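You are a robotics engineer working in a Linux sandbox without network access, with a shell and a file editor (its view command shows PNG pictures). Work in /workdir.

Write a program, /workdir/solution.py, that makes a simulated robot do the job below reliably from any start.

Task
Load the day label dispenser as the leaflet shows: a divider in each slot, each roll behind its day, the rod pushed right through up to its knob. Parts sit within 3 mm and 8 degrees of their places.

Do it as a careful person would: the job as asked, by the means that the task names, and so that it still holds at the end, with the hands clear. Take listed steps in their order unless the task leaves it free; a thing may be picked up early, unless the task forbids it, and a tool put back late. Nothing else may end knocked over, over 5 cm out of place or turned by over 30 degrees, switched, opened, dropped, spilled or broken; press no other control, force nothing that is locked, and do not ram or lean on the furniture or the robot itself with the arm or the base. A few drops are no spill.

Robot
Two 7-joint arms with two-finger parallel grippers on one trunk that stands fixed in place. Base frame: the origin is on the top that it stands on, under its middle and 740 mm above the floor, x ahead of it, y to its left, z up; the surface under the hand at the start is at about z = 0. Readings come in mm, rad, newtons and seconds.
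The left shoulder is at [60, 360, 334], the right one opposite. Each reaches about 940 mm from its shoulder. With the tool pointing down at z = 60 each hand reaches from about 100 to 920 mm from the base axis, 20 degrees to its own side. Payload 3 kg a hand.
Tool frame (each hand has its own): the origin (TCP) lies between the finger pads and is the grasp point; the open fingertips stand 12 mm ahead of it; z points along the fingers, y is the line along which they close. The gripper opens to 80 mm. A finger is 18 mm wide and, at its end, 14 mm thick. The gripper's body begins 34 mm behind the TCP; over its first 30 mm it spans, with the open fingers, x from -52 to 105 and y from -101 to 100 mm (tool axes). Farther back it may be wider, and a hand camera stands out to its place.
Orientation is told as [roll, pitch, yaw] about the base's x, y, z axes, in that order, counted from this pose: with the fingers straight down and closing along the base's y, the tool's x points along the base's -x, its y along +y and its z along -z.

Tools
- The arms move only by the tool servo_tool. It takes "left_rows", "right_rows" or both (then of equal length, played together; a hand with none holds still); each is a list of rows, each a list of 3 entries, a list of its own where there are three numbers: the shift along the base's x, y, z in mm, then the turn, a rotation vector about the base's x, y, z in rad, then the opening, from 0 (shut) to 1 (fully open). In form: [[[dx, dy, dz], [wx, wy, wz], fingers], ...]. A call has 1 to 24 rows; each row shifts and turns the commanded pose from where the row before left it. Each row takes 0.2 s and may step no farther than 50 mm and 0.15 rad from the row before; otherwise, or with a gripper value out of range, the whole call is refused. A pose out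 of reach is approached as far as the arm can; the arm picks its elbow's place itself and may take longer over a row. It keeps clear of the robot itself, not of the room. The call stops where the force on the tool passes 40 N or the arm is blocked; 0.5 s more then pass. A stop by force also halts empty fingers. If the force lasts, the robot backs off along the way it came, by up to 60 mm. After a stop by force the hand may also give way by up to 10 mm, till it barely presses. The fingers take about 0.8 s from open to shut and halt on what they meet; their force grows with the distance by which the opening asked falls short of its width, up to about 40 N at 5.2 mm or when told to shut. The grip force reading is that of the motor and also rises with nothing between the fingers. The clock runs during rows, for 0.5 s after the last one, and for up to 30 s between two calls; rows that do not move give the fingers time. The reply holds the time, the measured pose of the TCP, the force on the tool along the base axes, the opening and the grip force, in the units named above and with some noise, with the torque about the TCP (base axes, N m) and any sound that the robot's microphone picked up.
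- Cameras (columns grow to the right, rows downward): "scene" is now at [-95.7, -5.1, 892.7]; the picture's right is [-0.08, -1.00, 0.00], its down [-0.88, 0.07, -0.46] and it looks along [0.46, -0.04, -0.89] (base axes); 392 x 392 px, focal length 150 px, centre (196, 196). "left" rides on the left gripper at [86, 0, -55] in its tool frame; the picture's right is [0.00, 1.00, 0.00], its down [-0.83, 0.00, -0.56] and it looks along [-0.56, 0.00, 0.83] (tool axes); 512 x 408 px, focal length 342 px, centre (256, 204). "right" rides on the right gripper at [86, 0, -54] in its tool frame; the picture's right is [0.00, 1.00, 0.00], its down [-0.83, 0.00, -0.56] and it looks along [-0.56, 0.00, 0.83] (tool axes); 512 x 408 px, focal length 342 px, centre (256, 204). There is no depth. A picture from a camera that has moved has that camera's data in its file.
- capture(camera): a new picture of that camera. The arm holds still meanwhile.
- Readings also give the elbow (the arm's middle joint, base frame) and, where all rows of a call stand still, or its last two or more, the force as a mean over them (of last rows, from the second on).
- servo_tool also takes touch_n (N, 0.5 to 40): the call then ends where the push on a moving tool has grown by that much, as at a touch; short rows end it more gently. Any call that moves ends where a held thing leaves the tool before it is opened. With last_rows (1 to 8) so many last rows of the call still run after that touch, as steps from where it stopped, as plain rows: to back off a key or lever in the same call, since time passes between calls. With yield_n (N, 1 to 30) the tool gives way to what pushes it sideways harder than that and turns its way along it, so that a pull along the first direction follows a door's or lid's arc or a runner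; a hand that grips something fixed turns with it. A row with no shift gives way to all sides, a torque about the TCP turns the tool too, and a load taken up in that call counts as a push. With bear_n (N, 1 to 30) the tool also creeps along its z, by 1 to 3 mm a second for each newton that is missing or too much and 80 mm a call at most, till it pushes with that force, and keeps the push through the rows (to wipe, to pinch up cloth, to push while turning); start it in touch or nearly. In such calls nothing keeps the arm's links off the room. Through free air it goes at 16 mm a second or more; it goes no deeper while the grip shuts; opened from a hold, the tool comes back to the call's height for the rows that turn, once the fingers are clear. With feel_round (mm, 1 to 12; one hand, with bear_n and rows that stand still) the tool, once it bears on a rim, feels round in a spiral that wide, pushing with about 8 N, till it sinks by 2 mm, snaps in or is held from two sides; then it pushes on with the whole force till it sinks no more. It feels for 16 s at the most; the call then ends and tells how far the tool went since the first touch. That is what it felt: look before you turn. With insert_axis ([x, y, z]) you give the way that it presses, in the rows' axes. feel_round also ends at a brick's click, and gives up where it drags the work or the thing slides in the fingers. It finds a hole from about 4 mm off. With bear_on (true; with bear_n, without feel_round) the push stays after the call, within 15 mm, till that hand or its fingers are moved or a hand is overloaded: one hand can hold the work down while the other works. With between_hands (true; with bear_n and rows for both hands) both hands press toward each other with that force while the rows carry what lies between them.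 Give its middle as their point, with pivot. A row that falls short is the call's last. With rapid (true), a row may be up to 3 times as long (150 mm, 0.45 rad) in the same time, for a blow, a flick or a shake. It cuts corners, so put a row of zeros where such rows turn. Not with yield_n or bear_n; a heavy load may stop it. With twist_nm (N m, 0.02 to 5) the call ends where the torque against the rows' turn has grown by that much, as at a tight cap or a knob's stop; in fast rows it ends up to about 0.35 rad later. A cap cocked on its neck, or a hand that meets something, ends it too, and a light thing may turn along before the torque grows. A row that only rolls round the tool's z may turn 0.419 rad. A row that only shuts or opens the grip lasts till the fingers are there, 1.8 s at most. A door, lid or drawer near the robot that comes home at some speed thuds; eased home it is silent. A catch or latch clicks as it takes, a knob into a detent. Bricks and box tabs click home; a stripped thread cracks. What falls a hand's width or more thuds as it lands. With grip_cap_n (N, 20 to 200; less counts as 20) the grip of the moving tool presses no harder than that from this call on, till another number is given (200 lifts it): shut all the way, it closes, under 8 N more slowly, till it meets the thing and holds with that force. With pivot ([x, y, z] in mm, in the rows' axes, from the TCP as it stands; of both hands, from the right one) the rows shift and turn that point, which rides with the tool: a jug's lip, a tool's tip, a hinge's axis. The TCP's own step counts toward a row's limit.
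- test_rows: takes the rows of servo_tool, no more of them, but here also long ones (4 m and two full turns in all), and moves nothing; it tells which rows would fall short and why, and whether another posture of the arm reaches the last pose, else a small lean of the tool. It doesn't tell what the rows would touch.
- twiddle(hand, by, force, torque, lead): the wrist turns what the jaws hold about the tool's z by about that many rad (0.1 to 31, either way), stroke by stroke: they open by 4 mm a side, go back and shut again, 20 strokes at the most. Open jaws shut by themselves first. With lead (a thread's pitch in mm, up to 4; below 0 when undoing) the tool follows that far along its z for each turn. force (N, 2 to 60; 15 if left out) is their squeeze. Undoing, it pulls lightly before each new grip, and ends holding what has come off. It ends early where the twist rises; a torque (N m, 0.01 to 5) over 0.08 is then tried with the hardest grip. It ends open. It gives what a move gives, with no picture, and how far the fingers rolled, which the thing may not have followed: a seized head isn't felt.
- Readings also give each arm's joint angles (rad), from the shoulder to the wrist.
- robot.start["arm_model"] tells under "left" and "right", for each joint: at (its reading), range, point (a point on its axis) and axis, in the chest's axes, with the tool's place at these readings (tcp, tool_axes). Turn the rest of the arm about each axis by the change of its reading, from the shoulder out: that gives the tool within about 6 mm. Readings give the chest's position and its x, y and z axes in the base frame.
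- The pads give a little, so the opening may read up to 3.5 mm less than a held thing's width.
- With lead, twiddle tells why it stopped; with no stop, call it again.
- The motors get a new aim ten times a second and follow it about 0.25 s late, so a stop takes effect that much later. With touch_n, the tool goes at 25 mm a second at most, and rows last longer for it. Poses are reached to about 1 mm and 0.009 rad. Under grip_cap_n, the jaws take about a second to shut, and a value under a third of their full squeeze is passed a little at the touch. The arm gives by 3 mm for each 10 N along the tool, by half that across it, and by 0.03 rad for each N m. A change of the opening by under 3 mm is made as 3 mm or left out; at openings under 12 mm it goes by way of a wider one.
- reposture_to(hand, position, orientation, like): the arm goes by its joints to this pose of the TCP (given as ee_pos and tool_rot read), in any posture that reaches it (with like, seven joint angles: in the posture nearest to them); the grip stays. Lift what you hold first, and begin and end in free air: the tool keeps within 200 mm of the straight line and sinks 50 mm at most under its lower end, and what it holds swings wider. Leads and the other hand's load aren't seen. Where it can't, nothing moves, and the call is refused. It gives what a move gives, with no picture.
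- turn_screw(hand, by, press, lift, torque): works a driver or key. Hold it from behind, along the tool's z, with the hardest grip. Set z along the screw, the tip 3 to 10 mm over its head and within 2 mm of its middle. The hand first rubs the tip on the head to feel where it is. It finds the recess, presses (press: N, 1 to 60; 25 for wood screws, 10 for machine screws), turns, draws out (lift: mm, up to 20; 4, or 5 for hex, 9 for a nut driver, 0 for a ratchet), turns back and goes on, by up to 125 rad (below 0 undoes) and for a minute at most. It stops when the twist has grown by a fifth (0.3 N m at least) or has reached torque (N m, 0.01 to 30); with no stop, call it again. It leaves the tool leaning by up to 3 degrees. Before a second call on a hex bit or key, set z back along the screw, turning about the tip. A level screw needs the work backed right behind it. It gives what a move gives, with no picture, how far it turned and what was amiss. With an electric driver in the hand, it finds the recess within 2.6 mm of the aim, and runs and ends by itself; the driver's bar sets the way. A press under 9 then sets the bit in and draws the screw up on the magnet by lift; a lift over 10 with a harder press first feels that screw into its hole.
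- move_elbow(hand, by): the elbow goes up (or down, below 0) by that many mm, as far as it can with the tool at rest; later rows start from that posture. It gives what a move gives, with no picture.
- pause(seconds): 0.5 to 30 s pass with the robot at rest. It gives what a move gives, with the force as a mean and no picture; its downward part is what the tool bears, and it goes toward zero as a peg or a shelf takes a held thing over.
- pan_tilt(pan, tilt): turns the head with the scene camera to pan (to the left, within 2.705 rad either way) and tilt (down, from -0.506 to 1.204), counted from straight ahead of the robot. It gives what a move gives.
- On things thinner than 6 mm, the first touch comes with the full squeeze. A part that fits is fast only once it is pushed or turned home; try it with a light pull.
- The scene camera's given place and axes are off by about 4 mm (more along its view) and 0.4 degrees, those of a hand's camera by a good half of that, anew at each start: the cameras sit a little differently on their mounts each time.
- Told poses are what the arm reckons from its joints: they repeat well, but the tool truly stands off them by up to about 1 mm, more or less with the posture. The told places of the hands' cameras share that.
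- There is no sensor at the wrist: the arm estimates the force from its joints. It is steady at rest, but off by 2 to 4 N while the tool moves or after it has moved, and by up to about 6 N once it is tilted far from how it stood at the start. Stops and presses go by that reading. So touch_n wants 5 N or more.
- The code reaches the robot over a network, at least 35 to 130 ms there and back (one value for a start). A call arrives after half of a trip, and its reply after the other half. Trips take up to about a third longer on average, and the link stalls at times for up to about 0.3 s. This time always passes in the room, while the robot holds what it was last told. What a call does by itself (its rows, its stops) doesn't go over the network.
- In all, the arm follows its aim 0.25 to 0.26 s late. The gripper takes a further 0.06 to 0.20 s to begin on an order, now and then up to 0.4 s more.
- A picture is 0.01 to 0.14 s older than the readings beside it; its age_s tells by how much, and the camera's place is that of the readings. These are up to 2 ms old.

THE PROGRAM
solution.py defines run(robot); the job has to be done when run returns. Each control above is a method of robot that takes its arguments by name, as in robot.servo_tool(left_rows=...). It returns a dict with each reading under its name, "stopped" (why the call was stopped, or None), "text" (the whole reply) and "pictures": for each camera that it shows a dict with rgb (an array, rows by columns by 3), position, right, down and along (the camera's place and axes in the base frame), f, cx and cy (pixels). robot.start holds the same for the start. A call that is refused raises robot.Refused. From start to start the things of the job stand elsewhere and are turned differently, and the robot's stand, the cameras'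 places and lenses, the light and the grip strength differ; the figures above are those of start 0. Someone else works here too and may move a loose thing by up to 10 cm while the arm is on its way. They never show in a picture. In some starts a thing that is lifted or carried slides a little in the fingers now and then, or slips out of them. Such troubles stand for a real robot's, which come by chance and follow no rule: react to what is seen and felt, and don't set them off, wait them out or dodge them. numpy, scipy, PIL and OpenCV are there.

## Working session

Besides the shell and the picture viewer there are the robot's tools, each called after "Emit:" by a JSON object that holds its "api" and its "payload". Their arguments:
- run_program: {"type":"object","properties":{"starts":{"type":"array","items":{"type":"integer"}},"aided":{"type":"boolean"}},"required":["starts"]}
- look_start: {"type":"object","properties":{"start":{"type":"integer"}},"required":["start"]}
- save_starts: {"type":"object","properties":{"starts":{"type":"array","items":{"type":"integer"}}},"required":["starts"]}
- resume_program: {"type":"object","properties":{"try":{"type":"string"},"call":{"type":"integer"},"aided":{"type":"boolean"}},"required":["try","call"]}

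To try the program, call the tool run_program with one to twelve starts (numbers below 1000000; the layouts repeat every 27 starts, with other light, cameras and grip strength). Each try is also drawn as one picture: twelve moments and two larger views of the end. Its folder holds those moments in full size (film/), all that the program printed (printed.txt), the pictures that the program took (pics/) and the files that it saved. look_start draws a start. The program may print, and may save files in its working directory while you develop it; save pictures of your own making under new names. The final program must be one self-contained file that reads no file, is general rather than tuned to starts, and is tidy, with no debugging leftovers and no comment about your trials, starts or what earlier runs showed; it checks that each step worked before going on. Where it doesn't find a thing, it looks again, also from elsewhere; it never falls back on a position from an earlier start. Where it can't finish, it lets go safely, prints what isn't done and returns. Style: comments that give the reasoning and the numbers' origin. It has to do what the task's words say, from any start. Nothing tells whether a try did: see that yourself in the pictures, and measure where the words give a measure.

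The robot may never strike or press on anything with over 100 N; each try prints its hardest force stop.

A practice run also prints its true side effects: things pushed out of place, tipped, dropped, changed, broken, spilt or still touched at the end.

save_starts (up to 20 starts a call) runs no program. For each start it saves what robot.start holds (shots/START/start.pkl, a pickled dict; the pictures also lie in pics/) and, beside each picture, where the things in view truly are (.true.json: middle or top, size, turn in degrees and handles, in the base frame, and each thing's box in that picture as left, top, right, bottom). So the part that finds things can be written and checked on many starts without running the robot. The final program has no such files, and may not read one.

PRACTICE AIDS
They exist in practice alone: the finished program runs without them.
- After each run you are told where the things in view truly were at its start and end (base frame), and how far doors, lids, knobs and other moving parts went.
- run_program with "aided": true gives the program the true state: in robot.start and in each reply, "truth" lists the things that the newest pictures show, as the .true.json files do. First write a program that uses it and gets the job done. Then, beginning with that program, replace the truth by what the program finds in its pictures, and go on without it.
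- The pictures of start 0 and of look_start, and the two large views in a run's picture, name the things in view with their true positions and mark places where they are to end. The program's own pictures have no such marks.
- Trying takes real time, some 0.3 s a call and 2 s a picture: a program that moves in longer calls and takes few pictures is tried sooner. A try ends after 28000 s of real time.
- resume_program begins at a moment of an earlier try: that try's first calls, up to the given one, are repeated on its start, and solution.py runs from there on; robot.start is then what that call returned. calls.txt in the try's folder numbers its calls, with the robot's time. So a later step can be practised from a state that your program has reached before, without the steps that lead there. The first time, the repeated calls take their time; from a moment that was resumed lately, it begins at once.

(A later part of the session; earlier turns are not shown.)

```bash
cd /workdir; sed -n 1,330p dev/p3_job.py
```

```text
# ---------------------------------------------------------------- grips
class Grip:
    """A way to hold a part: the tool's pose in the part's frame, the width held and the opening to come with."""

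    def __init__(self, kind, pose, width, opening, cost):
        self.kind, self.pose, self.width, self.opening, self.cost = kind, pose, width, opening, cost


END_ON = np.c_[-Z, X, -Y]  # the fingers along a part's axis, the camera on the side of its foot

# By its faces a divider is held between hole and top, and a roll on the wall between core and rim.
# By its tread a roll can be set right down in its bay. A part that lies flat can only be taken
# end-on, and the other hand then takes it over by its faces.
DIVIDER_GRIPS = [Grip("faces", tool((0, 0, 12), LEAN), 3, 16, 0), Grip("faces", tool((0, 0, 12), 0.3), 3, 16, 0),
                 Grip("faces", tool((0, 0, 12), 0.0), 3, 16, 1),
                 Grip("end-on", Pose((0, 8, -28), END_ON), 2 * DIVIDER_HALF, OPEN, 4)]
ROLL_GRIPS = [Grip("faces", tool((0, 0, 24)), 2 * ROLL_HALF, 42, 0),
              Grip("tread", tool((0, 0, 5), 0.0, np.pi / 2), 2 * ROLL_RADIUS, 68, 1.5),
              Grip("tread", tool((0, 0, 0), 0.35, np.pi / 2) @ Pose((0, 0, -6)), 2 * ROLL_RADIUS, 68, 2.5),
              Grip("end-on", Pose((0, 9, 0), END_ON), 2 * ROLL_RADIUS, 68, 4)]
ROD_GAP = 18.0  # between the rod's tip and the wall while it is lined up


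def grips_on(part, pose):
    """(grip, the part's pose as that grip has it) for all grips from above, the handiest first."""
    if part.spins > 1:
        top = unit(Z + 0.001 * X - pose.R[:, 1] * (pose.R[:, 1] @ (Z + 0.001 * X)))
        pose = Pose(pose.p, np.c_[np.cross(pose.R[:, 1], top), pose.R[:, 1], top])
    turned = [pose @ Pose(R=turn(Y * spin)) for spin in np.arange(part.spins) * 2 * np.pi / part.spins]
    options = [(grip, alike) for grip in (ROLL_GRIPS if part.spins > 1 else DIVIDER_GRIPS)
               for alike in turned + [each @ FLIP for each in turned] if (alike @ grip.pose).R[2, 2] < -0.55]
    usual = tool((0, 0, 0), LEAN)
    return sorted(options, key=lambda o: o[0].cost + np.linalg.norm(spin_between(o[1] @ o[0].pose, usual)))


def way_out(pose):
    """The steepest way up on which open fingers slide past what is between them."""
    closing = pose.R[:, 1]
    return unit(Z - closing * closing[2])


# ---------------------------------------------------------------- the job
class Job:
    def __init__(self, robot):
        readings = dict(robot.start)
        self.robot = robot
        self.hands = self.left, self.right = [Hand(robot, name, readings) for name in ("left", "right")]
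        self.hand = self.right  # the one that is at work
        self.dispenser = None
        self.divider, self.rolls = Divider(), [Roll(day) for day in range(7)]
        self.slots, self.bays, self.rod_home = [False] * 6, [False] * 7, False
        self.in_doubt = False  # something went wrong, so a part may be anywhere
        self.failed_grips = []

    # ---- getting about and finding the dispenser

    def other(self, hand):
        return self.left if hand is self.right else self.right

    def park(self, hand):
        place = tool((400, 470 * hand.side, 300), 0.45)
        if np.linalg.norm(hand.aim.p - place.p) > 5:
            hand.rise(150)
            hand.go(place)

    def use(self, hand):
        """Makes room for this hand. If its fingers didn't show well at the start, it calibrates its camera now."""
        self.park(self.other(hand))
        self.hand = hand
        for x in (320, 260, 390):
            if hand.mount is None:
                hand.open(OPEN)
                hand.mount = find_mount(hand.look_from(hand.eye_at((x, (x - 200) * hand.side, 430), 0.45)), hand.lens)
        if hand.mount is None:
            raise Trouble(f"the {hand.name} camera could not be calibrated")
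        return hand

    def survey(self, ys):
        """Pictures from high up, each of about 340 x 640 of the counter: its middle strip, the near, the far, and again."""
        for x, z, pitch, aside in ((320, 430, 0.45, 0), (300, 400, 0.75, 60), (400, 400, 0.35, -60), (280, 380, 0.4, -90)):
            for y in ys:
                hand = self.hand
                if hand.held is None and abs(y) > 150:
                    hand = self.use(self.left if y > 0 else self.right)
                hand.rise(150)
                place = hand.eye_at((x, y + aside, z), pitch)
                if hand.reaches(place):
                    yield hand.look_from(place)

    def seek_dispenser(self):
        for view in self.survey((-60, 140, -140)):
            found = find_dispenser(view)
            if found is not None:
                self.dispenser = upright(found.p * (1, 1, 0), found.yaw)
                return
        raise Trouble("the dispenser is nowhere to be seen")

    def sight_dispenser(self, view):
        """Measures the dispenser anew. Its height is left free, which takes up what is wrong in the arm's own pose."""
        pose, share = fit([view], label_shape, self.dispenser, (5, 5, 5, 0, 0, 0.1))
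        if share < 0.7:
            pose = find_dispenser(view)
        if pose is not None:
            self.dispenser = view.dispenser = pose
        log("dispenser", pose, share)
        return pose is not None

    def hover(self, hand, place):
        """Brings the hand to place(), which hangs on where the dispenser is, and gives a picture from there."""
        for _ in range(4):
            view = hand.look_from(place())
            if not self.sight_dispenser(view):
                self.seek_dispenser()
            elif np.linalg.norm(place().p - hand.aim.p) < 10:
                return view
        raise Trouble("the dispenser doesn't stay in sight")

    def look_down(self, y):
        """A close picture of the dispenser from over this place on the rod's line."""
        hand = self.hand
        return self.hover(hand, lambda: hand.eye_at(self.dispenser((-8, y, 215)), LEAN, self.dispenser.yaw))

    def align(self, views):
        """Makes pictures agree on where the dispenser is, which takes out the arm's own errors between them."""
        for view in views:
            view.camera = self.dispenser @ view.dispenser.inverse() @ view.camera
            view.dispenser = self.dispenser
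        return views

    def slot(self, k):
        return self.dispenser @ Pose((0, (2.5 - k) * PITCH, DIVIDER_SEAT))

    def bay(self, day):
        return self.dispenser @ Pose((0, (3 - day) * PITCH, ROLL_SEAT))

    def on_dispenser(self, point):
        return (np.abs(self.dispenser.inverse()(point)[:2] - (-9, 0)) < (58, 135)).all()

    def loaded(self):
        """(part, pose) of all that is in its place."""
        return ([(self.divider, self.slot(k)) for k in range(6) if self.slots[k]]
                + [(roll, self.bay(roll.day)) for roll in self.rolls if self.bays[roll.day]])

    # ---- taking dividers and rolls

    def obstacles(self, loose=()):
        """Points on all that a hand could hit: the dispenser, its load and the given loose parts."""
        return np.concatenate([self.dispenser(skin(piece)) for piece in DISPENSER]
                              + [pose(skin(part.corners)) for part, pose in self.loaded() + list(loose)])

    def neighbours(self, view, target):
        """(part, pose) of the loose dividers and rolls in the view, but for the one at target."""
        kinds = [self.divider] * (not all(self.slots)) + [roll for roll in self.rolls if not self.bays[roll.day]]
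        return [(part, pose) for part in kinds for miss, pose, _ in part.find(view)
                if miss < 2 and not self.on_dispenser(pose.p)
                and np.linalg.norm(view.at_height(view.project(pose.p), target[2]) - target) > 20]

    def has_failed(self, at):
        return any(np.linalg.norm(at.p - failed.p) < 15 and np.linalg.norm(spin_between(at, failed)) < 0.22
                   for failed in self.failed_grips)

    def inspect(self, hand, part, near):
        """The pose of the part near a point, by a close look from either side; None if there is none."""
        hand.rise()
        for pitch in (LEAN, 0.9, 0.25):
            eye = hand.eye_on(np.r_[near[:2], 30], 205, pitch)
            if hand.reaches(eye.shifted(Y * 45), eye.shifted(Y * -45)):
                pose, share = part.measure([hand.look_from(eye.shifted(Y * side)) for side in (45, -45)], near)
                log("inspect", part.name, pose, share)
                # The dispenser hides up to a third of a part that is in it.
                return pose if pose and -5 < pose.p[2] < 110 and share > (0.45 if self.on_dispenser(pose.p) else 0.6) else None
        return None

    def fetch(self, part, home):
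        """Finds a part that isn't in its place yet and takes it. home is how far left of the dispenser its tray is."""
        def is_loaded(point):
            return any(other is part and np.linalg.norm((pose.p - point)[:2]) < 12 for other, pose in self.loaded())

        dismissed = []
        zones = (0, home, -home) if self.in_doubt else (home, 0, -home)
        for count, view in enumerate(self.survey([self.dispenser.p[1] + zone for zone in zones])):
            seen = [(miss, pose) for miss, pose, _ in part.find(view) if miss < (3.0 if count < 3 else 4.5)]
            # What has fallen on the dispenser is in the way, and what stands is in the way of what lies.
            seen.sort(key=lambda match: match[0] - 3 * (self.in_doubt and self.on_dispenser(match[1].p))
                      + 1.5 * (part is self.divider and match[1].R[2, 2] < 0.5))
            for _, guess in seen:
                if is_loaded(guess.p) or any(np.linalg.norm(guess.p - place) < 15 for place in dismissed):
                    continue
                first = self.left if guess.p[1] > self.dispenser.p[1] + 130 else self.right
                first = self.hand if abs(guess.p[1] - self.dispenser.p[1]) < 130 else first
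                for hand in (first, self.other(first)):
                    pose = self.inspect(self.use(hand), part, guess.p)
                    if pose is None or is_loaded(pose.p):
                        dismissed.append(guess.p)
                        break
                    if self.take(hand, part, pose, self.obstacles(self.neighbours(view, pose.p))):
                        return
                else:
                    raise Trouble(f"no hand can get at the {part.name}")
        raise Trouble(f"the {part.name} is nowhere to be seen")

    def take(self, hand, part, pose, obstacles):
        """Grips the part in the handiest way that is clear and in reach, and lifts it. False if there is no such way."""
        obstacles = obstacles[np.linalg.norm(obstacles - pose.p, axis=1) < 200]
        for low, high in ((3, np.inf), (-1, 3)):  # a tight way is still worth a try, as the hand goes by feel
            for grip, alike in grips_on(part, pose):
                at = alike @ grip.pose
                out = way_out(at)
                gap = min(clearance(at.shifted(out * back), grip.opening, obstacles) for back in (0, 15, 35))
                approach = [hand.above(at.shifted(out * 55)), at.shifted(out * 55), at.shifted(out * 32)]
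                if low < gap <= high and not self.has_failed(at) and hand.reaches(*approach, at):
                    log("take", hand.name, grip.kind, at, gap)
                    self.pick_up(hand, grip, alike, approach)
                    hand.go(at.shifted(out * 20), step=8)  # slowly out of its holder
                    hand.go(*approach[1::-1], step=30)
                    if grip.kind == "end-on":
                        self.hand_over(hand, part)
                    return True
        return False

    def pick_up(self, hand, grip, pose, approach):
        at = pose @ grip.pose
        hand.grip, hand.opening = grip, grip.opening
        hand.go(*approach, step=30)
        left = hand.feel(at)
        log("felt", left)
        # At what lies low, the fingertips may come down on the counter or a tray's rim and still be deep enough.
        if left > (7.5 if grip.kind in ("end-on", "shaft") else 3) or not hand.grasp(pose, grip.width):
            self.failed_grips.append(at)
            hand.open(grip.opening)
            hand.go(*approach[::-1], step=30)
            raise Trouble("the fingers missed the part")

    def sight_held(self, hand, view, shape, spread):
        """Measures how the part sits in the fingers."""
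        part, share = fit([view], shape, view.tool @ hand.held, spread, (8, 5, 3, 2, 2), rows=np.inf)
        log("held", (view.tool @ hand.held).inverse() @ part, share)
        if share > 0.5:
            hand.held = view.tool.inverse() @ part

    def hand_over(self, giver, part):
        """Passes a part that is held end-on to the other hand. They meet as a V, at right angles to each other."""
        taker = self.other(giver)
        grip = DIVIDER_GRIPS[1] if part is self.divider else ROLL_GRIPS[0]
        giver.rise(175)
        view = giver.look_from(tool((360, 0, 175), -np.pi / 4, -giver.side * np.pi / 2))
        self.sight_held(giver, view, part.shape, (1, 2, 4, 0.05, 0.02 * (part.spins == 1), 0.02))
        pose = view.tool @ giver.held
        pose = pose if pose.R[0, 0] > 0 else pose @ FLIP  # the taker's camera toward the robot
        taker.open(OPEN)
        view = taker.look_from((pose @ grip.pose).shifted(pose.R[:, 2] * 60))
        seen, share = fit([view], part.shape, pose, (2, 3, 0, 0.03, 0, 0.03), (8, 5, 3, 2, 2), rows=np.inf)
        log("hand over", pose.inverse() @ seen, share)
        pose = seen if share > 0.4 else pose
        at = pose @ grip.pose
        taker.opening = grip.width + 14
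        taker.go(at.shifted(pose.R[:, 2] * 30), step=10)
        if taker.feel(at) > 3 or not taker.grasp(pose, grip.width):
            taker.open(grip.opening)
            taker.go(at.shifted(pose.R[:, 2] * 100))
            self.park(taker)
            raise Trouble("the other hand missed the part")
        taker.grip, self.hand = grip, taker
        giver.open(OPEN)
        giver.go(giver.aim @ Pose((0, 0, -60)), step=20)
        self.use(taker)

    # ---- dividers

    def insert_divider(self, hand, k):
        depth = SLOT_RIM + DIVIDER_FOOT - DIVIDER_SEAT

        def at(lift, back=0.0, aside=0.0, tip=0.0):
            """The tool pose with the divider's lower front corner this far from its seat, tipped about that corner."""
            corner = np.array([-DIVIDER_HALF, 0, -DIVIDER_FOOT])
            return hand.holding_at(self.slot(k) @ Pose(corner + (back, aside, lift), turn(-Y * tip)) @ Pose(-corner))

        def aim_from(lift):
            self.sight_held(hand, self.hover(hand, lambda: at(lift)), divider_shape, (2, 2, 0, 0, 0, 0.02))

        aim_from(depth + 51)  # its foot passes 10 over the end wall and the other dividers
        for attempt, aside in enumerate((0, 0, 0.9, -0.9, 0, 1.8, -1.8)):
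            hand.go(at(depth + 15), step=20)
            if attempt:
                aim_from(depth + 15)
                # Corner first: it finds the slot with room to spare, and the slot's end then lines the divider up.
                hand.go(at(depth + 9, 2.5, aside, 0.14))
                if hand.feel(at(depth - 6, 2.5, aside, 0.14)) > 3:
                    continue
                hand.play([at(depth - 6, -1.2, aside, tip) for tip in (0.14, 0.07, 0.0)], 2.0)
            left = hand.feel(at(-1.5, -0.3 * bool(attempt), aside), slack=3)
            log("divider in", k, attempt, left)
            if left < depth - 6:  # more than it can slide in the fingers would be left on the rim
                hand.open(16)
                hand.go(hand.aim.shifted(Z * 30), step=15)
                return
        raise Trouble("the divider doesn't go into its slot")

    def check_slots(self, slots):
        """Notes which of these slots hold a divider. Seen from both sides, its lean can't pass for its height."""
        first, last = ((2.5 - k) * PITCH for k in (slots[0], slots[-1]))
        ys = np.linspace(min(first + 70, 140), max(last - 70, -110), 2 + len(slots) // 3)
        views = self.align([self.look_down(y) for y in ys])
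        for k in slots:
            near = [view for view, y in zip(views, ys) if abs(y - (2.5 - k) * PITCH) < 110]
            pose, share = fit(near, seated_divider_shape, self.slot(k), (2, 1, 4, 0.03, 0.03, 0), (6, 4, 3, 2))
            off = self.slot(k).inverse() @ pose
            log("slot", k, off, share)
            self.slots[k] = share > 0.45 and np.linalg.norm(off.p) < 2.5

    def load_divider(self):
        """Fills the first empty slot."""
        if self.hand.held is None and self.in_doubt:
            self.check_slots([k for k in range(6) if not self.slots[k]])
        if not all(self.slots):
            if self.hand.held is None:
                self.fetch(self.divider, -260)
            k = self.slots.index(False)
            self.insert_divider(self.hand, k)
            self.check_slots([k])
            if not self.slots[k]:
                raise Trouble("the divider doesn't sit in its slot")

    # ---- rolls

    def insert_roll(self, hand, roll):
        by_faces = hand.grip.kind == "faces"
        side = FLIP if not by_faces and hand is self.left else Pose()  # across the bay, the camera is outward
```

```bash
cd /workdir; sed -n 331,640p dev/p3_job.py
```

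```text
        def at(lift):
            return hand.holding_at(self.bay(roll.day) @ Pose(Z * lift, turn(Y * pitch)) @ side)

        for pitch in (0.1, 0.3, 0.5) if by_faces else (0.0, 0.12):
            if hand.reaches(at(65), at(10)):
                break
        view = self.hover(hand, lambda: at(65))  # it passes 12 over the other rolls
        self.sight_held(hand, view, roll.shape, (2, 2, 5, 0, 0, 0) if by_faces else (1, 3, 4, 0.05, 0, 0))
        hand.go(at(56))
        # On its faces the fingers are wider than the bay, so they stop just over the dividers and it drops the rest.
        low = at(0).shifted(Z * (85 + self.dispenser.p[2] - at(0).p[2])) if by_faces else at(0)
        left = hand.feel(low)
        log("roll in", roll.day, pitch, left)
        if left > (10 if by_faces else 20):
            raise Trouble("the roll doesn't go into its bay")
        hand.open(hand.grip.width + 8)
        hand.go(hand.aim.shifted(Z * (20 if by_faces else 45)), step=15)

    def check_bay(self, roll):
        """Notes whether the roll is in its bay, and gives its pose in the bay's frame."""
        view = self.look_down((3 - roll.day) * PITCH)
        pose, share = fit([view], roll.shape, self.bay(roll.day), (3, 3, 0, 0, 0, 0.1), (6, 3, 2))
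        off = self.bay(roll.day).inverse() @ pose
        tread = cv2.convexHull(view.project(pose(roll.corners * (1, 0.8, 1))).astype(np.float32))[:, 0]
        log("bay", roll.day, off, share, roll.fills(view, tread))
        self.bays[roll.day] = share > 0.4 and np.linalg.norm(off.p) < 5 and roll.fills(view, tread)
        return off

    def centre_roll(self, roll, off):
        """A roll has some 2.5 of play each way. Shutting the fingers on its tread sets it in the middle."""
        for hand in (self.hand, self.other(self.hand)):
            self.use(hand)
            grip = tool((0, 0, 5), 0.0, -hand.side * np.pi / 2)
            if hand.reaches(*(self.bay(roll.day).shifted(Z * lift) @ grip for lift in (70, 0))):
                break
        at = self.bay(roll.day) @ Pose((0, off.p[1], 0)) @ grip
        hand.opening = 66
        hand.go(at.shifted(Z * 70), at.shifted(Z * 35))
        if hand.feel(at) < 3:
            hand.open(0.0)
            hand.play([self.bay(roll.day) @ grip], 1.0)
            hand.open(62)
        hand.go(at.shifted(Z * 45), step=15)
        hand.rise()

    def load_roll(self, roll):
        if self.hand.held is None and self.in_doubt:
            self.check_bay(roll)
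        if not self.bays[roll.day]:
            if self.hand.held is None:
                self.fetch(roll, 290)
            self.insert_roll(self.hand, roll)
            self.check_bay(roll)
            if not self.bays[roll.day]:
                raise Trouble("the roll doesn't sit in its bay")

    def settle_rolls(self):
        """Comes last, as a roll creeps on for a while after it is let go, and again when the dispenser is nudged."""
        self.use(self.left).rise(150)
        for roll in self.rolls:
            for tries_left in (2, 1, 0):
                off = self.check_bay(roll)
                if not self.bays[roll.day]:
                    raise Trouble(f"the {roll.name} doesn't show in its bay")
                if np.linalg.norm(off.p) < 2.0 and abs(off.yaw) < 0.08 or not tries_left:
                    break
                self.centre_roll(roll, off)

    # ---- the rod

    def locate_rod(self, hand):
        yaws = np.radians(np.arange(0, 360, 0.5))
        for view in self.survey([self.dispenser.p[1] + zone for zone in (-330, 0)]):
            guesses = [rod_from_knob([view], view.at_height(pixel, 18), yaws, 0.0) for pixel in find_knobs(view)]
            for rod, score in sorted(guesses, key=lambda guess: -guess[1])[:2]:
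                log("rod guess", rod, score)
                if score < 3.5 or self.on_dispenser(rod((0, -SHAFT - KNOB / 2, 0))):
                    continue
                # Two pictures from either side of it give its height and slope.
                centre = rod((0, -SHAFT * 0.6, 0)) * (1, 1, 0)
                places = [hand.eye_at(centre + side * rod.R[:, 0] + Z * 420, 0.45) for side in (-70, 70)]
                if not self.use(hand).reaches(*places):
                    places = [hand.eye_at(centre + (60, side, 400), 0.6) for side in (-70, 70)]
                views = [hand.look_from(place) for place in places]
                pixels = [min(find_knobs(each), default=None,
                              key=lambda pixel: np.linalg.norm(pixel - each.project(rod((0, -SHAFT, 0))))) for each in views]
                if any(pixel is None for pixel in pixels):
                    continue
                rod, score = rod_from_knob(views, meeting_point(views, pixels), rod.yaw + np.radians(np.arange(-12, 12, 0.3)),
                                           np.radians(np.arange(-25, 25, 0.6)))
                rod, share = fit(views, rod_shape, rod, (3, 3, 3, 0.02, 0, 0.02), (3, 2, 2))
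                log("rod", rod, score, share)
                if share > 0.45 and score > 3.5:
                    return rod_pose(rod((0, -SHAFT, 0)), rod.p)
        raise Trouble("the rod is nowhere to be seen")

    def rod_line(self, inside, roll):
        """The rod's pose with its tip this far inside the Sunday wall, rolled about itself."""
        return self.dispenser @ Pose((0, inside - WALL, HOLE), turn(Y * roll))

    def plan_rod(self, hand, rod):
        """A grip on the rod, a way to the dispenser and a roll of the wrist there that the arm can do."""
        obstacles = self.obstacles()
        tip = self.dispenser.inverse()(rod.p)
        caught = tip[1] + WALL + 15 if self.on_dispenser(rod.p) and 35 < tip[2] < 56 else 0  # in the hole: draw it out first
        # It has to be fed in past its centre of mass, 141 from the tip, before it can be let go.
        for distance, lean, sense in itertools.product((172, 200, 228), (0.0, 0.1, 0.2), (1, -1)):
            at = rod @ tool((0, -distance, 0), yaw=sense * np.pi / 2)
            at = Pose(at.p, turn(np.cross(Z, unit(at.p - hand.shoulder)) * lean) @ at.R)
            at = at.shifted(Z * max(0.0, 13.5 - at.p[2]))  # the fingertips reach 12 past the grasp point
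            approach = [hand.above(at), at.shifted(Z * 30)]
            if self.has_failed(at) or clearance(at, 26, obstacles) < 0 or not hand.reaches(*approach, at):
                continue
            held, drawn = at.inverse() @ rod, at.shifted(-rod.R[:, 1] * caught)
            for roll in (0.0, 0.2, 0.35, 0.45, 0.55, 0.62):
                # The line passes close to the shoulder; tested 6 nearer still, it leaves room for later corrections.
                feed = [(self.rod_line(inside, roll) @ held.inverse()).shifted(-X * 6)
                        for inside in np.linspace(-ROD_GAP, distance - 20, 6)]
                # It is swung round where its tip stays short of the leaflet.
                place = np.array([365, feed[0].p[1] - 20, 125])
                carry = [drawn, drawn.shifted(Z * 30), hand.above(drawn), Pose(place, at.R), Pose(place, feed[0].R),
                         Pose((feed[0].p + place) / 2, feed[0].R), feed[0].shifted(X * 6)]
                if hand.reaches(*approach, at, *carry, *feed):
                    log("rod plan", distance, lean, sense, roll)
                    return Grip("shaft", held.inverse(), 2 * SHAFT_RADIUS, 26, 0), approach, carry, roll
        raise Trouble("the rod lies out of reach")

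    def watch_rod(self, eye, choices):
        """A picture of the Sunday end by the free hand, from the first (pitch, distance) that it can reach."""
        for pitch, distance in choices:
            def place():
                return eye.eye_on(self.dispenser((-15, -90, 40)), distance, pitch, self.dispenser.yaw, -0.3)
            if eye.reaches(place()):
                return self.hover(eye, place)
        raise Trouble("the free hand can't get a view of the rod")

    def sight_rod(self, hand):
        """Measures the held rod against the dispenser with the other hand's camera, from above and from the front."""
        eye, reach = self.other(hand), -hand.grip.pose.p[1]
        views = self.align([self.watch_rod(eye, itertools.product(pitches, (250, 290, 330)))
                            for pitches in ((LEAN, 0.7), (-0.1, 0.05, 0.2))])
        expected = hand.pose @ hand.held
        rod = rod_pose(expected((0, -SHAFT, 0)), expected.p)
        # It may have slid or tipped between the pads, but not across them.
        slide = unit(np.cross(rod.R[:, 1], hand.pose.R[:, 1]))
        near, far = grid((12, 1), (40, 1)).T[:, :, None]
        starts, ends = rod((0, -reach, 0)) + near * slide, rod.p + far * slide
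        best, _ = best_shaft(views, starts, ends)
        along = unit(ends[best] - starts[best])
        guess = rod_pose(starts[best] - along * (SHAFT - reach), starts[best] + along * reach)
        seen, share = fit(views, rod_shape, guess, (3, 1, 3, 0.02, 0, 0.02), (3, 2, 2))
        log("held rod", rod.inverse() @ guess, rod.inverse() @ seen, share)
        if share < 0.45:
            raise Trouble("the held rod doesn't show")
        hand.held = hand.pose.inverse() @ seen @ rod.inverse() @ expected

    def feed_rod(self, hand, roll):
        """Feeds the held rod in until the fingers are 20 from the wall, and lets go."""
        def at(inside):
            return hand.holding_at(self.rod_line(inside, roll))

        self.sight_rod(hand)
        for _ in range(4):
            hand.go(at(-ROD_GAP), rest=1)
            self.sight_rod(hand)
            hand.go(at(-8), step=10)
            # The dispenser slides at about the force that counts as a touch, so see that it stayed put.
            before, left = self.dispenser, hand.feel(at(14), 8)
            seen = self.sight_dispenser(self.other(hand).look())
            moved = np.linalg.norm((self.dispenser.p - before.p)[:2])
            log("rod in", left, moved)
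            if left < 4 and seen and moved < 3:
                left = hand.feel(at(-hand.grip.pose.p[1] - 20), 8)
                log("rod fed", left)
                if self.dispenser.inverse()((hand.pose @ hand.held).p)[1] + WALL > 145:
                    hand.open(22)
                    hand.go(hand.aim @ Pose((0, 0, -35)), step=20)
                    return
            if not hand.play([at(-ROD_GAP)], 20):
                hand.open(22)  # to lift it now would lift the dispenser
                break
            roll = min(roll + 0.15, 0.62)  # in case it was the arm's reach that ended the feed
        raise Trouble("the rod doesn't go in")

    def knob_gap(self):
        """How far the knob stands off the Sunday wall; None if it isn't on the line of the holes."""
        hand = self.use(self.right)
        hand.rise(150)
        views = self.align([self.hover(hand, lambda: hand.eye_at(self.dispenser((x, -110, 280)), pitch, self.dispenser.yaw))
                            for x, pitch in ((-50, 0.4), (20, 0.65))])
        for pixel in find_knobs(views[0]):
            x, y, _ = self.dispenser.inverse()(views[0].at_height(pixel, HOLE))
            if abs(x) < 6 and y < -WALL:
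                guess = self.rod_line(y + WALL + SHAFT + KNOB / 2, 0)
                rod, share = fit(views, lambda eye: rod_shape(eye)[:1], guess, (3, 3, 3, 0, 0, 0), (4, 3, 2))
                off = guess.inverse() @ rod
                gap = -WALL - self.dispenser.inverse()(rod((0, -SHAFT, 0)))[1]
                log("knob", gap, off, share)
                if share > 0.5 and abs(off.p[2]) < 5 and gap < 115:
                    return gap
        return None

    def push_rod(self, gap):
        """Pushes on the knob's end with the side of the shut fingers, which are 18 wide."""
        hand = self.right

        def behind(distance, up=3):
            return self.dispenser @ tool((0, -WALL - KNOB - 9 - distance, HOLE), 0.0, np.pi / 2, -roll) @ Pose((0, 0, -up))

        for roll in (0.0, 0.2, 0.4, 0.6):
            way = [hand.above(behind(gap + 12, 45)), behind(gap + 12, 45), behind(gap + 12)]
            if hand.reaches(*way, *(behind(d).shifted(-X * 6) for d in np.linspace(gap, 0, 5))):
                break
        hand.opening = 0
        hand.go(*way[:2], step=30)
        hand.feel(way[2])
        left = hand.feel(behind(-1.5), 8)
        log("rod pushed", roll, left)
        back = hand.aim.shifted(-self.dispenser.R[:, 1] * 10)
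        hand.go(back, back @ Pose((0, 0, -60)), step=20)

    def load_rod(self):
        gap = self.knob_gap() if self.in_doubt else None
        if gap is None:
            hand = self.use(self.right)
            rod = self.locate_rod(hand)
            grip, approach, carry, roll = self.plan_rod(hand, rod)
            self.pick_up(hand, grip, rod, approach)
            hand.go(*carry[:2], step=10)
            hand.go(*carry[2:], step=30)
            self.feed_rod(hand, roll)
            gap = self.knob_gap()
        for _ in range(3):
            if gap is None or gap < 1.5:
                break
            self.push_rod(gap)
            gap = self.knob_gap()
        if gap is None or gap >= 1.5:
            raise Trouble("the rod isn't home")
        self.rod_home = True

    # ---- the whole job

    def set_down(self, hand):
        """Lowers what the hand holds until it rests, and lets go: the rod where it is, the rest before the dispenser."""
        if hand.grip.kind != "shaft":
            hand.rise()
            hand.play([Pose(self.dispenser((-125, 0, TRAVEL)), hand.aim.R)], 30)
        hand.feel(Pose(hand.aim.p * (1, 1, 0), hand.aim.R))
        hand.open(hand.grip.opening)

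    def recover(self, let_go):
        """Gets the hands up and free after trouble. A divider or roll may stay in the hand for another try."""
        for hand in self.hands:
            with contextlib.suppress(Trouble, self.robot.Refused):
                if hand.held is not None and (let_go or hand.grip.kind in ("shaft", "end-on")):
                    self.set_down(hand)
            with contextlib.suppress(Trouble, self.robot.Refused):
                hand.rise()

    def attempt(self, step, *arguments):
        """Runs a step, and again after any trouble; it then begins by looking at how things stand."""
        for tries_left in range(5, -1, -1):
            try:
                step(*arguments)
                self.in_doubt, self.failed_grips = False, []
                return
            except (Trouble, self.robot.Refused) as trouble:
                print(f"Trouble: {trouble}.")
                log("TROUBLE", trouble)
                self.in_doubt = True
                self.recover(let_go=tries_left % 3 == 0)
        raise Trouble("a step failed six times over")

    def do(self):
        for hand in self.hands:
            self.attempt(hand.rise, 350)  # over the leaflet, beside which they start
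        self.attempt(self.use, self.right)
        self.attempt(self.seek_dispenser)
        while not all(self.slots):
            self.attempt(self.load_divider)
        for roll in self.rolls:
            if not self.bays[roll.day]:
                self.attempt(self.load_roll, roll)
        self.attempt(self.load_rod)
        self.attempt(self.settle_rolls)

    def undone(self):
        return ([f"divider {k + 1}" for k in range(6) if not self.slots[k]]
                + [roll.name for roll in self.rolls if not self.bays[roll.day]] + ["rod"] * (not self.rod_home))


def run(robot):
    job = Job(robot)
    try:
        job.do()
        print("The dispenser is loaded.")
    except Trouble as trouble:
        print(f"Giving up: {trouble}. Not in place: {', '.join(job.undone()) or 'a roll may be off centre'}.")
    for hand in job.hands:
        with contextlib.suppress(Trouble, robot.Refused):
            job.park(hand)
```

```bash
cd /workdir; ls runs | tail -8; for d in runs/018_* runs/019_*; do echo == $d; cut -c1-230 $d/log.txt | head -70; done
```

```text
016_start2
016_start4
016_start5
016_start8
017_start17
017_start18
018_start18
019_start17
== runs/018_start18
[14 376s] rod guess <[ 472.29 -563.25   18.  ] [  -0.    -0.  -109.5]> 6.34
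[19 379s] rod <[ 471.82 -566.43   19.75] [   0.41   -0.58 -110.19]> 6.67 0.74
[21 379s] rod plan 172 0.00 1 0.00
[23 385s]    ! ['stopped in row 7 (right hand): the force on the tool changed by as much as was asked; the '] [-0.3, -0.9, 3.1] [310.1, -507.4, 24.4]
[24 386s]    ! ['stopped in row 2 (right hand): the force on the tool changed by as much as was asked; the '] [0.6, -0.6, 1.6] [310.1, -507.7, 24.4]
[24 386s] felt 6.50
[31 399s] dispenser <[366.29 -74.85  -5.73] [0.   0.   1.83]> 1.00
[34 401s]    off left [-2.   1.  -1.9] [-0.     0.003  0.006]
[34 401s] dispenser <[368.32 -74.79  -5.6 ] [0.   0.   1.76]> 1.00
[34 401s] held rod <[ 0.01 -0.01  1.  ] [ 0.67 -0.   -0.  ]> <[-1.39 -0.2  -0.08] [ 0.8  -0.01  0.89]> 0.68
[38 404s] dispenser <[365.94 -74.65  -5.85] [0.   0.   1.85]> 1.00
[41 406s] dispenser <[368.2  -74.61  -5.72] [0.   0.   1.74]> 1.00
[41 406s] held rod <[ 0.   -0.03  2.  ] [ 1. -0. -0.]> <[-0.48  0.42  0.08] [ 1.5  -0.01  1.05]> 0.65
[43 408s]    ! ['stopped in row 4 (right hand): the force on the tool changed by as much as was asked; the '] [-0.4, -0.9, 0.4] [373.5, -366.5, 52.1]
[44 410s]    ! ['stopped in row 3 (right hand): the force on the tool changed by as much as was asked; the '] [-0.2, -0.1, 0.1] [373.2, -365.8, 53.4]
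[45 410s] dispenser <[368.25 -72.15  -5.7 ] [0.   0.   1.92]> 1.00
[45 410s] rod in 12.33 2.46
[50 414s] dispenser <[366.25 -72.24  -5.87] [0.   0.   1.97]> 1.00
[53 416s] dispenser <[368.55 -72.32  -5.76] [0.   0.   1.91]> 1.00
[53 416s] held rod <[ 0.29 -0.    1.98] [-0.33 -0.    0.05]> <[ 0.03 -0.47 -0.2 ] [-0.12  0.    0.53]> 0.66
[55 418s]    ! ['stopped in row 4 (right hand): the force on the tool changed by as much as was asked; the '] [1.4, 0.3, 0.0] [375.7, -362.9, 52.8]
[56 419s]    ! ['stopped in row 3 (right hand): the force on the tool changed by as much as was asked; the '] [0.6, 1.2, 0.2] [375.4, -360.6, 52.8]
[57 420s]    ! ['stopped in row 2 (right hand): the force on the tool changed by as much as was asked; the '] [-0.7, 0.5, -1.6] [375.4, -358.9, 52.7]
[58 421s]    ! ['stopped in row 2 (right hand): the force on the tool changed by as much as was asked; the '] [-1.1, 0.0, -0.3] [375.2, -355.6, 53.2]
[59 422s]    ! ['stopped in row 1 (right hand): the force on the tool changed by as much as was asked; the '] [-0.2, -0.4, -0.6] [375.2, -354.5, 52.8]
[60 422s] dispenser <[368.35 -63.51  -5.75] [0.  0.  2.3]> 0.49
[60 422s] rod in 3.84 8.81
[63 425s]    test left hand would fall short: row 1 (row 1: the arm would meet the other arm; short by 5.0 mm and 0.035 rad; another posture of the arm reaches the last
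[64 425s]    test left hand would fall short: row 1, 2, 3 (row 1: the arm would meet the other arm; short by 9.0 mm and 0.052 rad; another posture of the arm reaches th
[65 425s]    test left hand would fall short: row 1, 2, 3 (row 1: the arm would meet the other arm; short by 14.0 mm and 0.07 rad; another posture of the arm reaches th
[67 426s] TROUBLE the left hand didn't get where it was sent
[68 428s]    ! ['stopped in row 8 (right hand): the force on the tool changed by as much as was asked; the '] [1.0, -0.2, 2.2] [381.0, -374.0, 23.3]
[69 429s]    ! ['stopped in row 2 (right hand): the force on the tool changed by as much as was asked; the '] [0.3, 0.2, 2.8] [380.9, -373.9, 22.8]
[75 439s] dispenser <[366.53 -61.93  -0.12] [0.   0.   2.23]> 1.00
[77 440s] dispenser <[366.14 -61.87  -0.37] [0.   0.   2.22]> 0.97
[80 442s] rod guess <[ 382.68 -204.02   18.  ] [0. 0. 0.]> 8.51
[85 445s] rod <[ 382.53 -202.67   18.09] [0.15 0.   0.09]> 8.50 0.89
[87 445s] rod plan 172 0.00 1 0.00
[89 452s] felt 0.49
[95 461s] dispenser <[366.34 -63.41  -5.93] [0.  0.  2.4]> 1.00
[98 463s] dispenser <[368.28 -63.28  -5.55] [0.   0.   2.29]> 1.00
[98 463s] held rod <[ 0.   -0.03  2.  ] [ 1. -0. -0.]> <[-1.21 -0.38  0.84] [ 1.26 -0.01  0.77]> 0.68
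[102 466s] dispenser <[366.27 -63.64  -6.02] [0.   0.   2.38]> 1.00
[105 468s] dispenser <[368.44 -63.48  -5.77] [0.   0.   2.27]> 1.00
[105 468s] held rod <[ 0.01 -0.01  2.  ] [ 0.67 -0.   -0.  ]> <[-1.09 -0.06  0.99] [ 1.84 -0.01  1.38]> 0.68
[107 472s]    ! ['stopped in row 5 (right hand): the force on the tool changed by as much as was asked; the '] [-0.6, -0.8, 0.3] [376.1, -354.5, 48.1]
[108 473s]    ! ['stopped in row 3 (right hand): the force on the tool changed by as much as was asked; the '] [-1.1, -1.7, -1.6] [376.4, -350.9, 47.3]
[109 474s]    ! ['stopped in row 2 (right hand): the force on the tool changed by as much as was asked; the '] [-1.7, 0.2, -0.3] [375.6, -349.5, 47.3]
[110 475s]    ! ['stopped in row 2 (right hand): the force on the tool changed by as much as was asked; the '] [-1.2, -0.9, 0.4] [376.4, -347.8, 47.1]
[111 476s]    ! ['stopped in row 2 (right hand): the force on the tool changed by as much as was asked; the '] [-1.3, -0.9, 0.7] [375.7, -347.4, 48.2]
[112 476s] dispenser <[368.16 -56.37  -5.67] [0.   0.   2.55]> 0.51
[112 476s] rod in 5.78 7.11
[115 478s]    test left hand would fall short: row 1, 2, 3 (row 1: the arm would meet the other arm; short by 17.0 mm and 0.105 rad; another posture of the arm reaches t
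[116 478s]    test left hand would fall short: row 1, 2, 3 (row 1: the arm would meet the other arm; short by 22.0 mm and 0.122 rad; another posture of the arm reaches t
[117 478s]    test left hand would fall short: row 1, 2, 3 (row 1: the arm would meet the other arm; short by 27.0 mm and 0.122 rad; another posture of the arm reaches t
[118 478s]    test left hand would fall short: row 1, 2, 3, 4 (row 1: the arm would meet the other arm; short by 13.0 mm and 0.087 rad; another posture of the arm reache
[119 478s]    test left hand would fall short: row 1, 2, 3, 4 (row 1: the arm would meet the other arm; short by 18.0 mm and 0.105 rad; another posture of the arm reache
[120 478s]    test left hand would fall short: row 1, 2, 3, 4 (row 1: the arm would meet the other arm; short by 23.0 mm and 0.105 rad; another posture of the arm reache
[120 478s] TROUBLE the free hand can't get a view of the rod
[121 480s]    ! ['stopped in row 7 (right hand): the force on the tool changed by as much as was asked; the '] [0.8, 0.3, -0.3] [379.8, -366.4, 21.8]
[122 482s]    ! ['stopped in row 3 (right hand): the force on the tool changed by as much as was asked; the '] [0.1, 1.1, 2.9] [380.6, -366.2, 19.2]
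[123 482s]    ! ['stopped in row 2 (right hand): the force on the tool changed by as much as was asked; the '] [-0.4, 0.8, 2.1] [380.1, -366.3, 19.2]
[129 493s] dispenser <[365.92 -55.03  -0.53] [0.   0.   2.47]> 1.00
[131 494s] dispenser <[366.07 -54.89  -0.4 ] [0.   0.   2.51]> 0.96
[134 496s] rod guess <[ 390.9  -197.32   18.  ] [ 0.  -0.  -0.5]> 8.61
[139 499s] rod <[ 389.58 -196.29   19.89] [ 0.53 -0.   -0.18]> 8.82 0.88
[141 499s] rod plan 172 0.00 1 0.00
[143 506s] felt 0.73
[149 515s]    off left [-2.  -1.8 -0.7] [ 0.005 -0.007 -0.005]
[149 515s] dispenser <[365.97 -56.54  -5.96] [0.   0.   2.64]> 1.00
== runs/019_start17
[12 439s] rod guess <[ 464.38 -470.58   18.  ] [ -0.   -0.  -90.5]> 7.32
[17 442s] rod <[ 466.02 -470.16   18.25] [  0.05  -0.05 -90.13]> 7.96 0.70
[19 442s]    test right hand would fall short: row 16, 17, 18, 19 (row 16: joint 4 at its end (1 is at the shoulder); short by 49.0 mm and 0.0 rad; another posture of t
[20 442s] rod plan 172 0.00 1 0.20
[22 448s] felt 0.90
[28 460s] dispenser <[358.27 -91.6   -5.47] [  0.     0.   -15.11]> 0.35
[31 463s] dispenser <[358.78 -91.3   -2.29] [  0.     0.   -15.07]> 1.00
[31 463s] held rod <[ 1.58 -0.03  7.84] [ 0.98 -0.   -0.2 ]> <[ 0.75 -2.3   6.07] [-0.11 -0.   -0.1 ]> 0.69
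[35 466s] dispenser <[358.23 -91.58  -5.32] [  0.     0.   -15.11]> 1.00
[38 469s] dispenser <[358.92 -91.24  -2.24] [  0.     0.   -15.08]> 1.00
[38 469s] held rod <[ 0. -0.  0.] [-0.33 -0.    0.07]> <[ 1.07 -0.32 -0.97] [-0.6 -0.  -0.5]> 0.66
[40 471s]    ! ['stopped in row 3 (right hand): the force on the tool changed by as much as was asked; the '] [-1.3, 1.7, -1.4] [280.3, -377.0, 36.0]
[41 472s]    ! ['stopped in row 2 (right hand): the force on the tool changed by as much as was asked; the '] [-0.4, 0.6, -1.0] [280.7, -376.8, 35.9]
[42 472s] dispenser <[359.68 -88.67  -2.26] [  0.     0.   -14.93]> 1.00
[42 472s] rod in 19.45 2.68
[47 476s] dispenser <[359.   -88.99  -5.34] [  0.     0.   -14.97]> 1.00
[50 478s] dispenser <[359.79 -88.71  -2.52] [  0.     0.   -14.93]> 1.00
[50 478s] held rod <[ 0.68 -0.05  1.88] [ 1.25 -0.   -0.45]> <[-0.89  1.12  0.68] [ 0.3  -0.01  0.04]> 0.67
[52 480s]    ! ['stopped in row 3 (right hand): the force on the tool changed by as much as was asked; the '] [-0.1, 0.9, -2.1] [281.9, -374.5, 35.7]
[53 482s]    ! ['stopped in row 2 (right hand): the force on the tool changed by as much as was asked; the '] [0.1, 1.5, -0.8] [283.0, -372.9, 36.3]
[54 483s]    ! ['stopped in row 3 (right hand): the force on the tool changed by as much as was asked; the '] [-1.1, 0.8, -0.8] [282.8, -370.2, 35.8]
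[55 484s]    ! ['stopped in row 2 (right hand): the force on the tool changed by as much as was asked; the '] [-2.7, 2.0, -1.1] [283.6, -369.5, 35.6]
[56 484s] dispenser <[361.69 -82.13  -2.53] [  0.     0.   -14.63]> 0.52
[56 484s] rod in 13.16 6.85
[61 488s] dispenser <[360.62 -82.14  -5.37] [  0.     0.   -14.66]> 1.00
[64 490s] dispenser <[361.58 -81.85  -2.34] [  0.     0.   -14.63]> 1.00
[64 490s] held rod <[ 4.76 -0.01  8.79] [ 0.59 -0.   -0.32]> <[3.37 1.86 8.88] [ 0.64 -0.    0.49]> 0.71
[66 493s]    ! ['stopped in row 3 (right hand): the force on the tool changed by as much as was asked; the '] [-0.9, 0.7, -0.7] [280.4, -366.6, 30.0]
[67 494s]    ! ['stopped in row 2 (right hand): the force on the tool changed by as much as was asked; the '] [0.0, 1.1, -0.2] [280.2, -365.6, 29.9]
[68 494s] dispenser <[362.12 -79.11  -2.48] [  0.     0.   -14.63]> 1.00
[68 494s] rod in 15.35 2.79
[69 495s]    ! ['stops so far: 1, the hardest at 40 N', 'stopped in row 1 (right hand): the force on the tool passed its limit at 40 N (the reading'] [-1.3, 2.8, -1.0] [275.6, -378.5, 29.8]
[70 497s]    ! ['stops so far: 1, the hardest at 40 N'] [-0.1, 0.6, 0.2] [276.0, -379.3, 29.6]
[70 497s] TROUBLE the rod doesn't go in
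[71 499s]    ! ['stops so far: 1, the hardest at 40 N'] [-0.9, 0.6, -2.8] [275.5, -379.1, 134.9]
[72 502s]    ! ['stops so far: 1, the hardest at 40 N'] [0.6, 1.7, 1.0] [399.8, 471.0, 302.0]
[73 503s]    ! ['stops so far: 1, the hardest at 40 N'] [-0.3, 1.2, -1.8] [276.2, -379.1, 149.2]
[74 506s]    ! ['stops so far: 1, the hardest at 40 N'] [-1.2, 0.3, 0.9] [341.8, -188.5, 191.3]
[75 506s] dispenser <[354.29 -82.96  -2.11] [  0.     0.   -14.94]> 0.30
[76 508s]    ! ['stops so far: 1, the hardest at 40 N'] [0.1, 2.0, -1.2] [379.0, -204.7, 180.7]
[77 508s] dispenser <[355.71 -77.95  -0.03] [  0.     0.   -14.97]> 0.61
[79 511s]    ! ['stops so far: 1, the hardest at 40 N'] [-0.8, 2.7, -1.4] [372.9, -409.4, 341.5]
[80 511s]    off right [ 0.2 -1.6 -1.3] [ 0.     0.005 -0.007]
[80 511s] rod guess <[ 323.31 -215.24   18.  ] [  0.   -0.  -20.5]> 9.11
[82 513s]    ! ['stops so far: 1, the hardest at 40 N'] [-1.4, -1.2, 0.0] [256.7, -333.5, 332.2]
[84 514s]    ! ['stops so far: 1, the hardest at 40 N'] [-0.3, 1.6, -1.1] [388.8, -382.8, 333.1]
[85 514s] rod <[ 323.14 -212.71   16.91] [ -1.65   0.29 -20.06]> 8.37 0.87
[86 514s]    test right hand would fall short: row 6, 7, 8, 9 (row 6: the arm would meet the robot's body; short by 15.0 mm and 0.087 rad; another posture of the arm re
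[87 514s]    test right hand would fall short: row 8, 9, 10, 11 (row 8: the arm would meet the robot's body; short by 13.0 mm and 0.122 rad; another posture of the arm 
[88 514s]    test right hand would fall short: row 7, 8, 9 (row 7: the arm would meet the robot's body; short by 48.0 mm and 0.0 rad; another posture of the arm reaches
[89 514s]    test right hand would fall short: row 9, 10, 11 (row 9: the arm would meet the robot's body; short by 45.0 mm and 0.0 rad; another posture of the arm reach
[90 514s]    test right hand would fall short: row 7, 8, 9 (row 7: the arm would meet the robot's body; short by 21.0 mm and 0.0 rad; another posture of the arm reaches
[91 514s]    test right hand would fall short: row 9, 10, 11 (row 9: the arm would meet the robot's body; short by 18.0 mm and 0.0 rad; another posture of the arm reach
[92 514s]    test right hand would fall short: row 6, 7, 8, 9 (row 6: the arm would meet the robot's body; short by 21.0 mm and 0.122 rad; no clear posture reaches the 
[93 514s]    test right hand would fall short: row 8, 9, 10, 11 (row 8: the arm would meet the robot's body; short by 20.0 mm and 0.192 rad; no clear posture reaches th
[94 514s]    test right hand would fall short: row 6, 7, 8, 9 (row 6: the arm would meet the robot's body; short by 7.0 mm and 0.035 rad; another posture of the arm rea
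[95 514s]    test right hand would fall short: row 8, 9, 10, 11 (row 8: the arm would meet the robot's body; short by 5.0 mm and 0.052 rad; no clear posture reaches the
[96 514s]    test right hand would fall short: row 7, 8, 9 (row 7: the arm would meet the robot's body; short by 33.0 mm and 0.0 rad; another posture of the arm reaches
[97 514s]    test right hand would fall short: row 9, 10, 11 (row 9: the arm would meet the robot's body; short by 45.0 mm and 0.0 rad; another posture of the arm reach
[98 514s]    test right hand would fall short: row 6, 7, 8, 9 (row 6: joint 2, 4 at its end (1 is at the shoulder); short by 15.0 mm and 0.087 rad; no clear posture rea
[99 514s]    test right hand would fall short: row 8, 9, 10, 11 (row 8: joint 2, 4 at its end (1 is at the shoulder); short by 14.0 mm and 0.122 rad; no clear posture r
[100 514s]    test right hand would fall short: row 7, 8, 9 (row 7: joint 2, 4 at its end (1 is at the shoulder); short by 48.0 mm and 0.0 rad; no clear posture reaches 
[101 514s]    test right hand would fall short: row 9, 10, 11 (row 9: joint 2, 4 at its end (1 is at the shoulder); short by 48.0 mm and 0.0 rad; no clear posture reache
[102 514s]    test right hand would fall short: row 7, 8, 9 (row 7: joint 2, 4 at its end (1 is at the shoulder); short by 25.0 mm and 0.0 rad; another posture of the ar
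[103 514s]    test right hand would fall short: row 9, 10, 11 (row 9: joint 2, 4 at its end (1 is at the shoulder); short by 25.0 mm and 0.0 rad; another posture of the 
[103 514s] TROUBLE the rod lies out of reach
[104 518s]    ! ['stops so far: 1, the hardest at 40 N'] [-0.4, 2.3, 1.1] [333.9, -185.6, 194.9]
[105 518s] dispenser <[355.91 -77.75  -0.23] [  0.     0.   -14.89]> 1.00
[106 520s]    ! ['stops so far: 1, the hardest at 40 N'] [-0.5, 1.5, -1.3] [380.4, -197.4, 183.6]
[107 520s] dispenser <[355.67 -77.89  -0.25] [  0.     0.   -14.88]> 0.98
```

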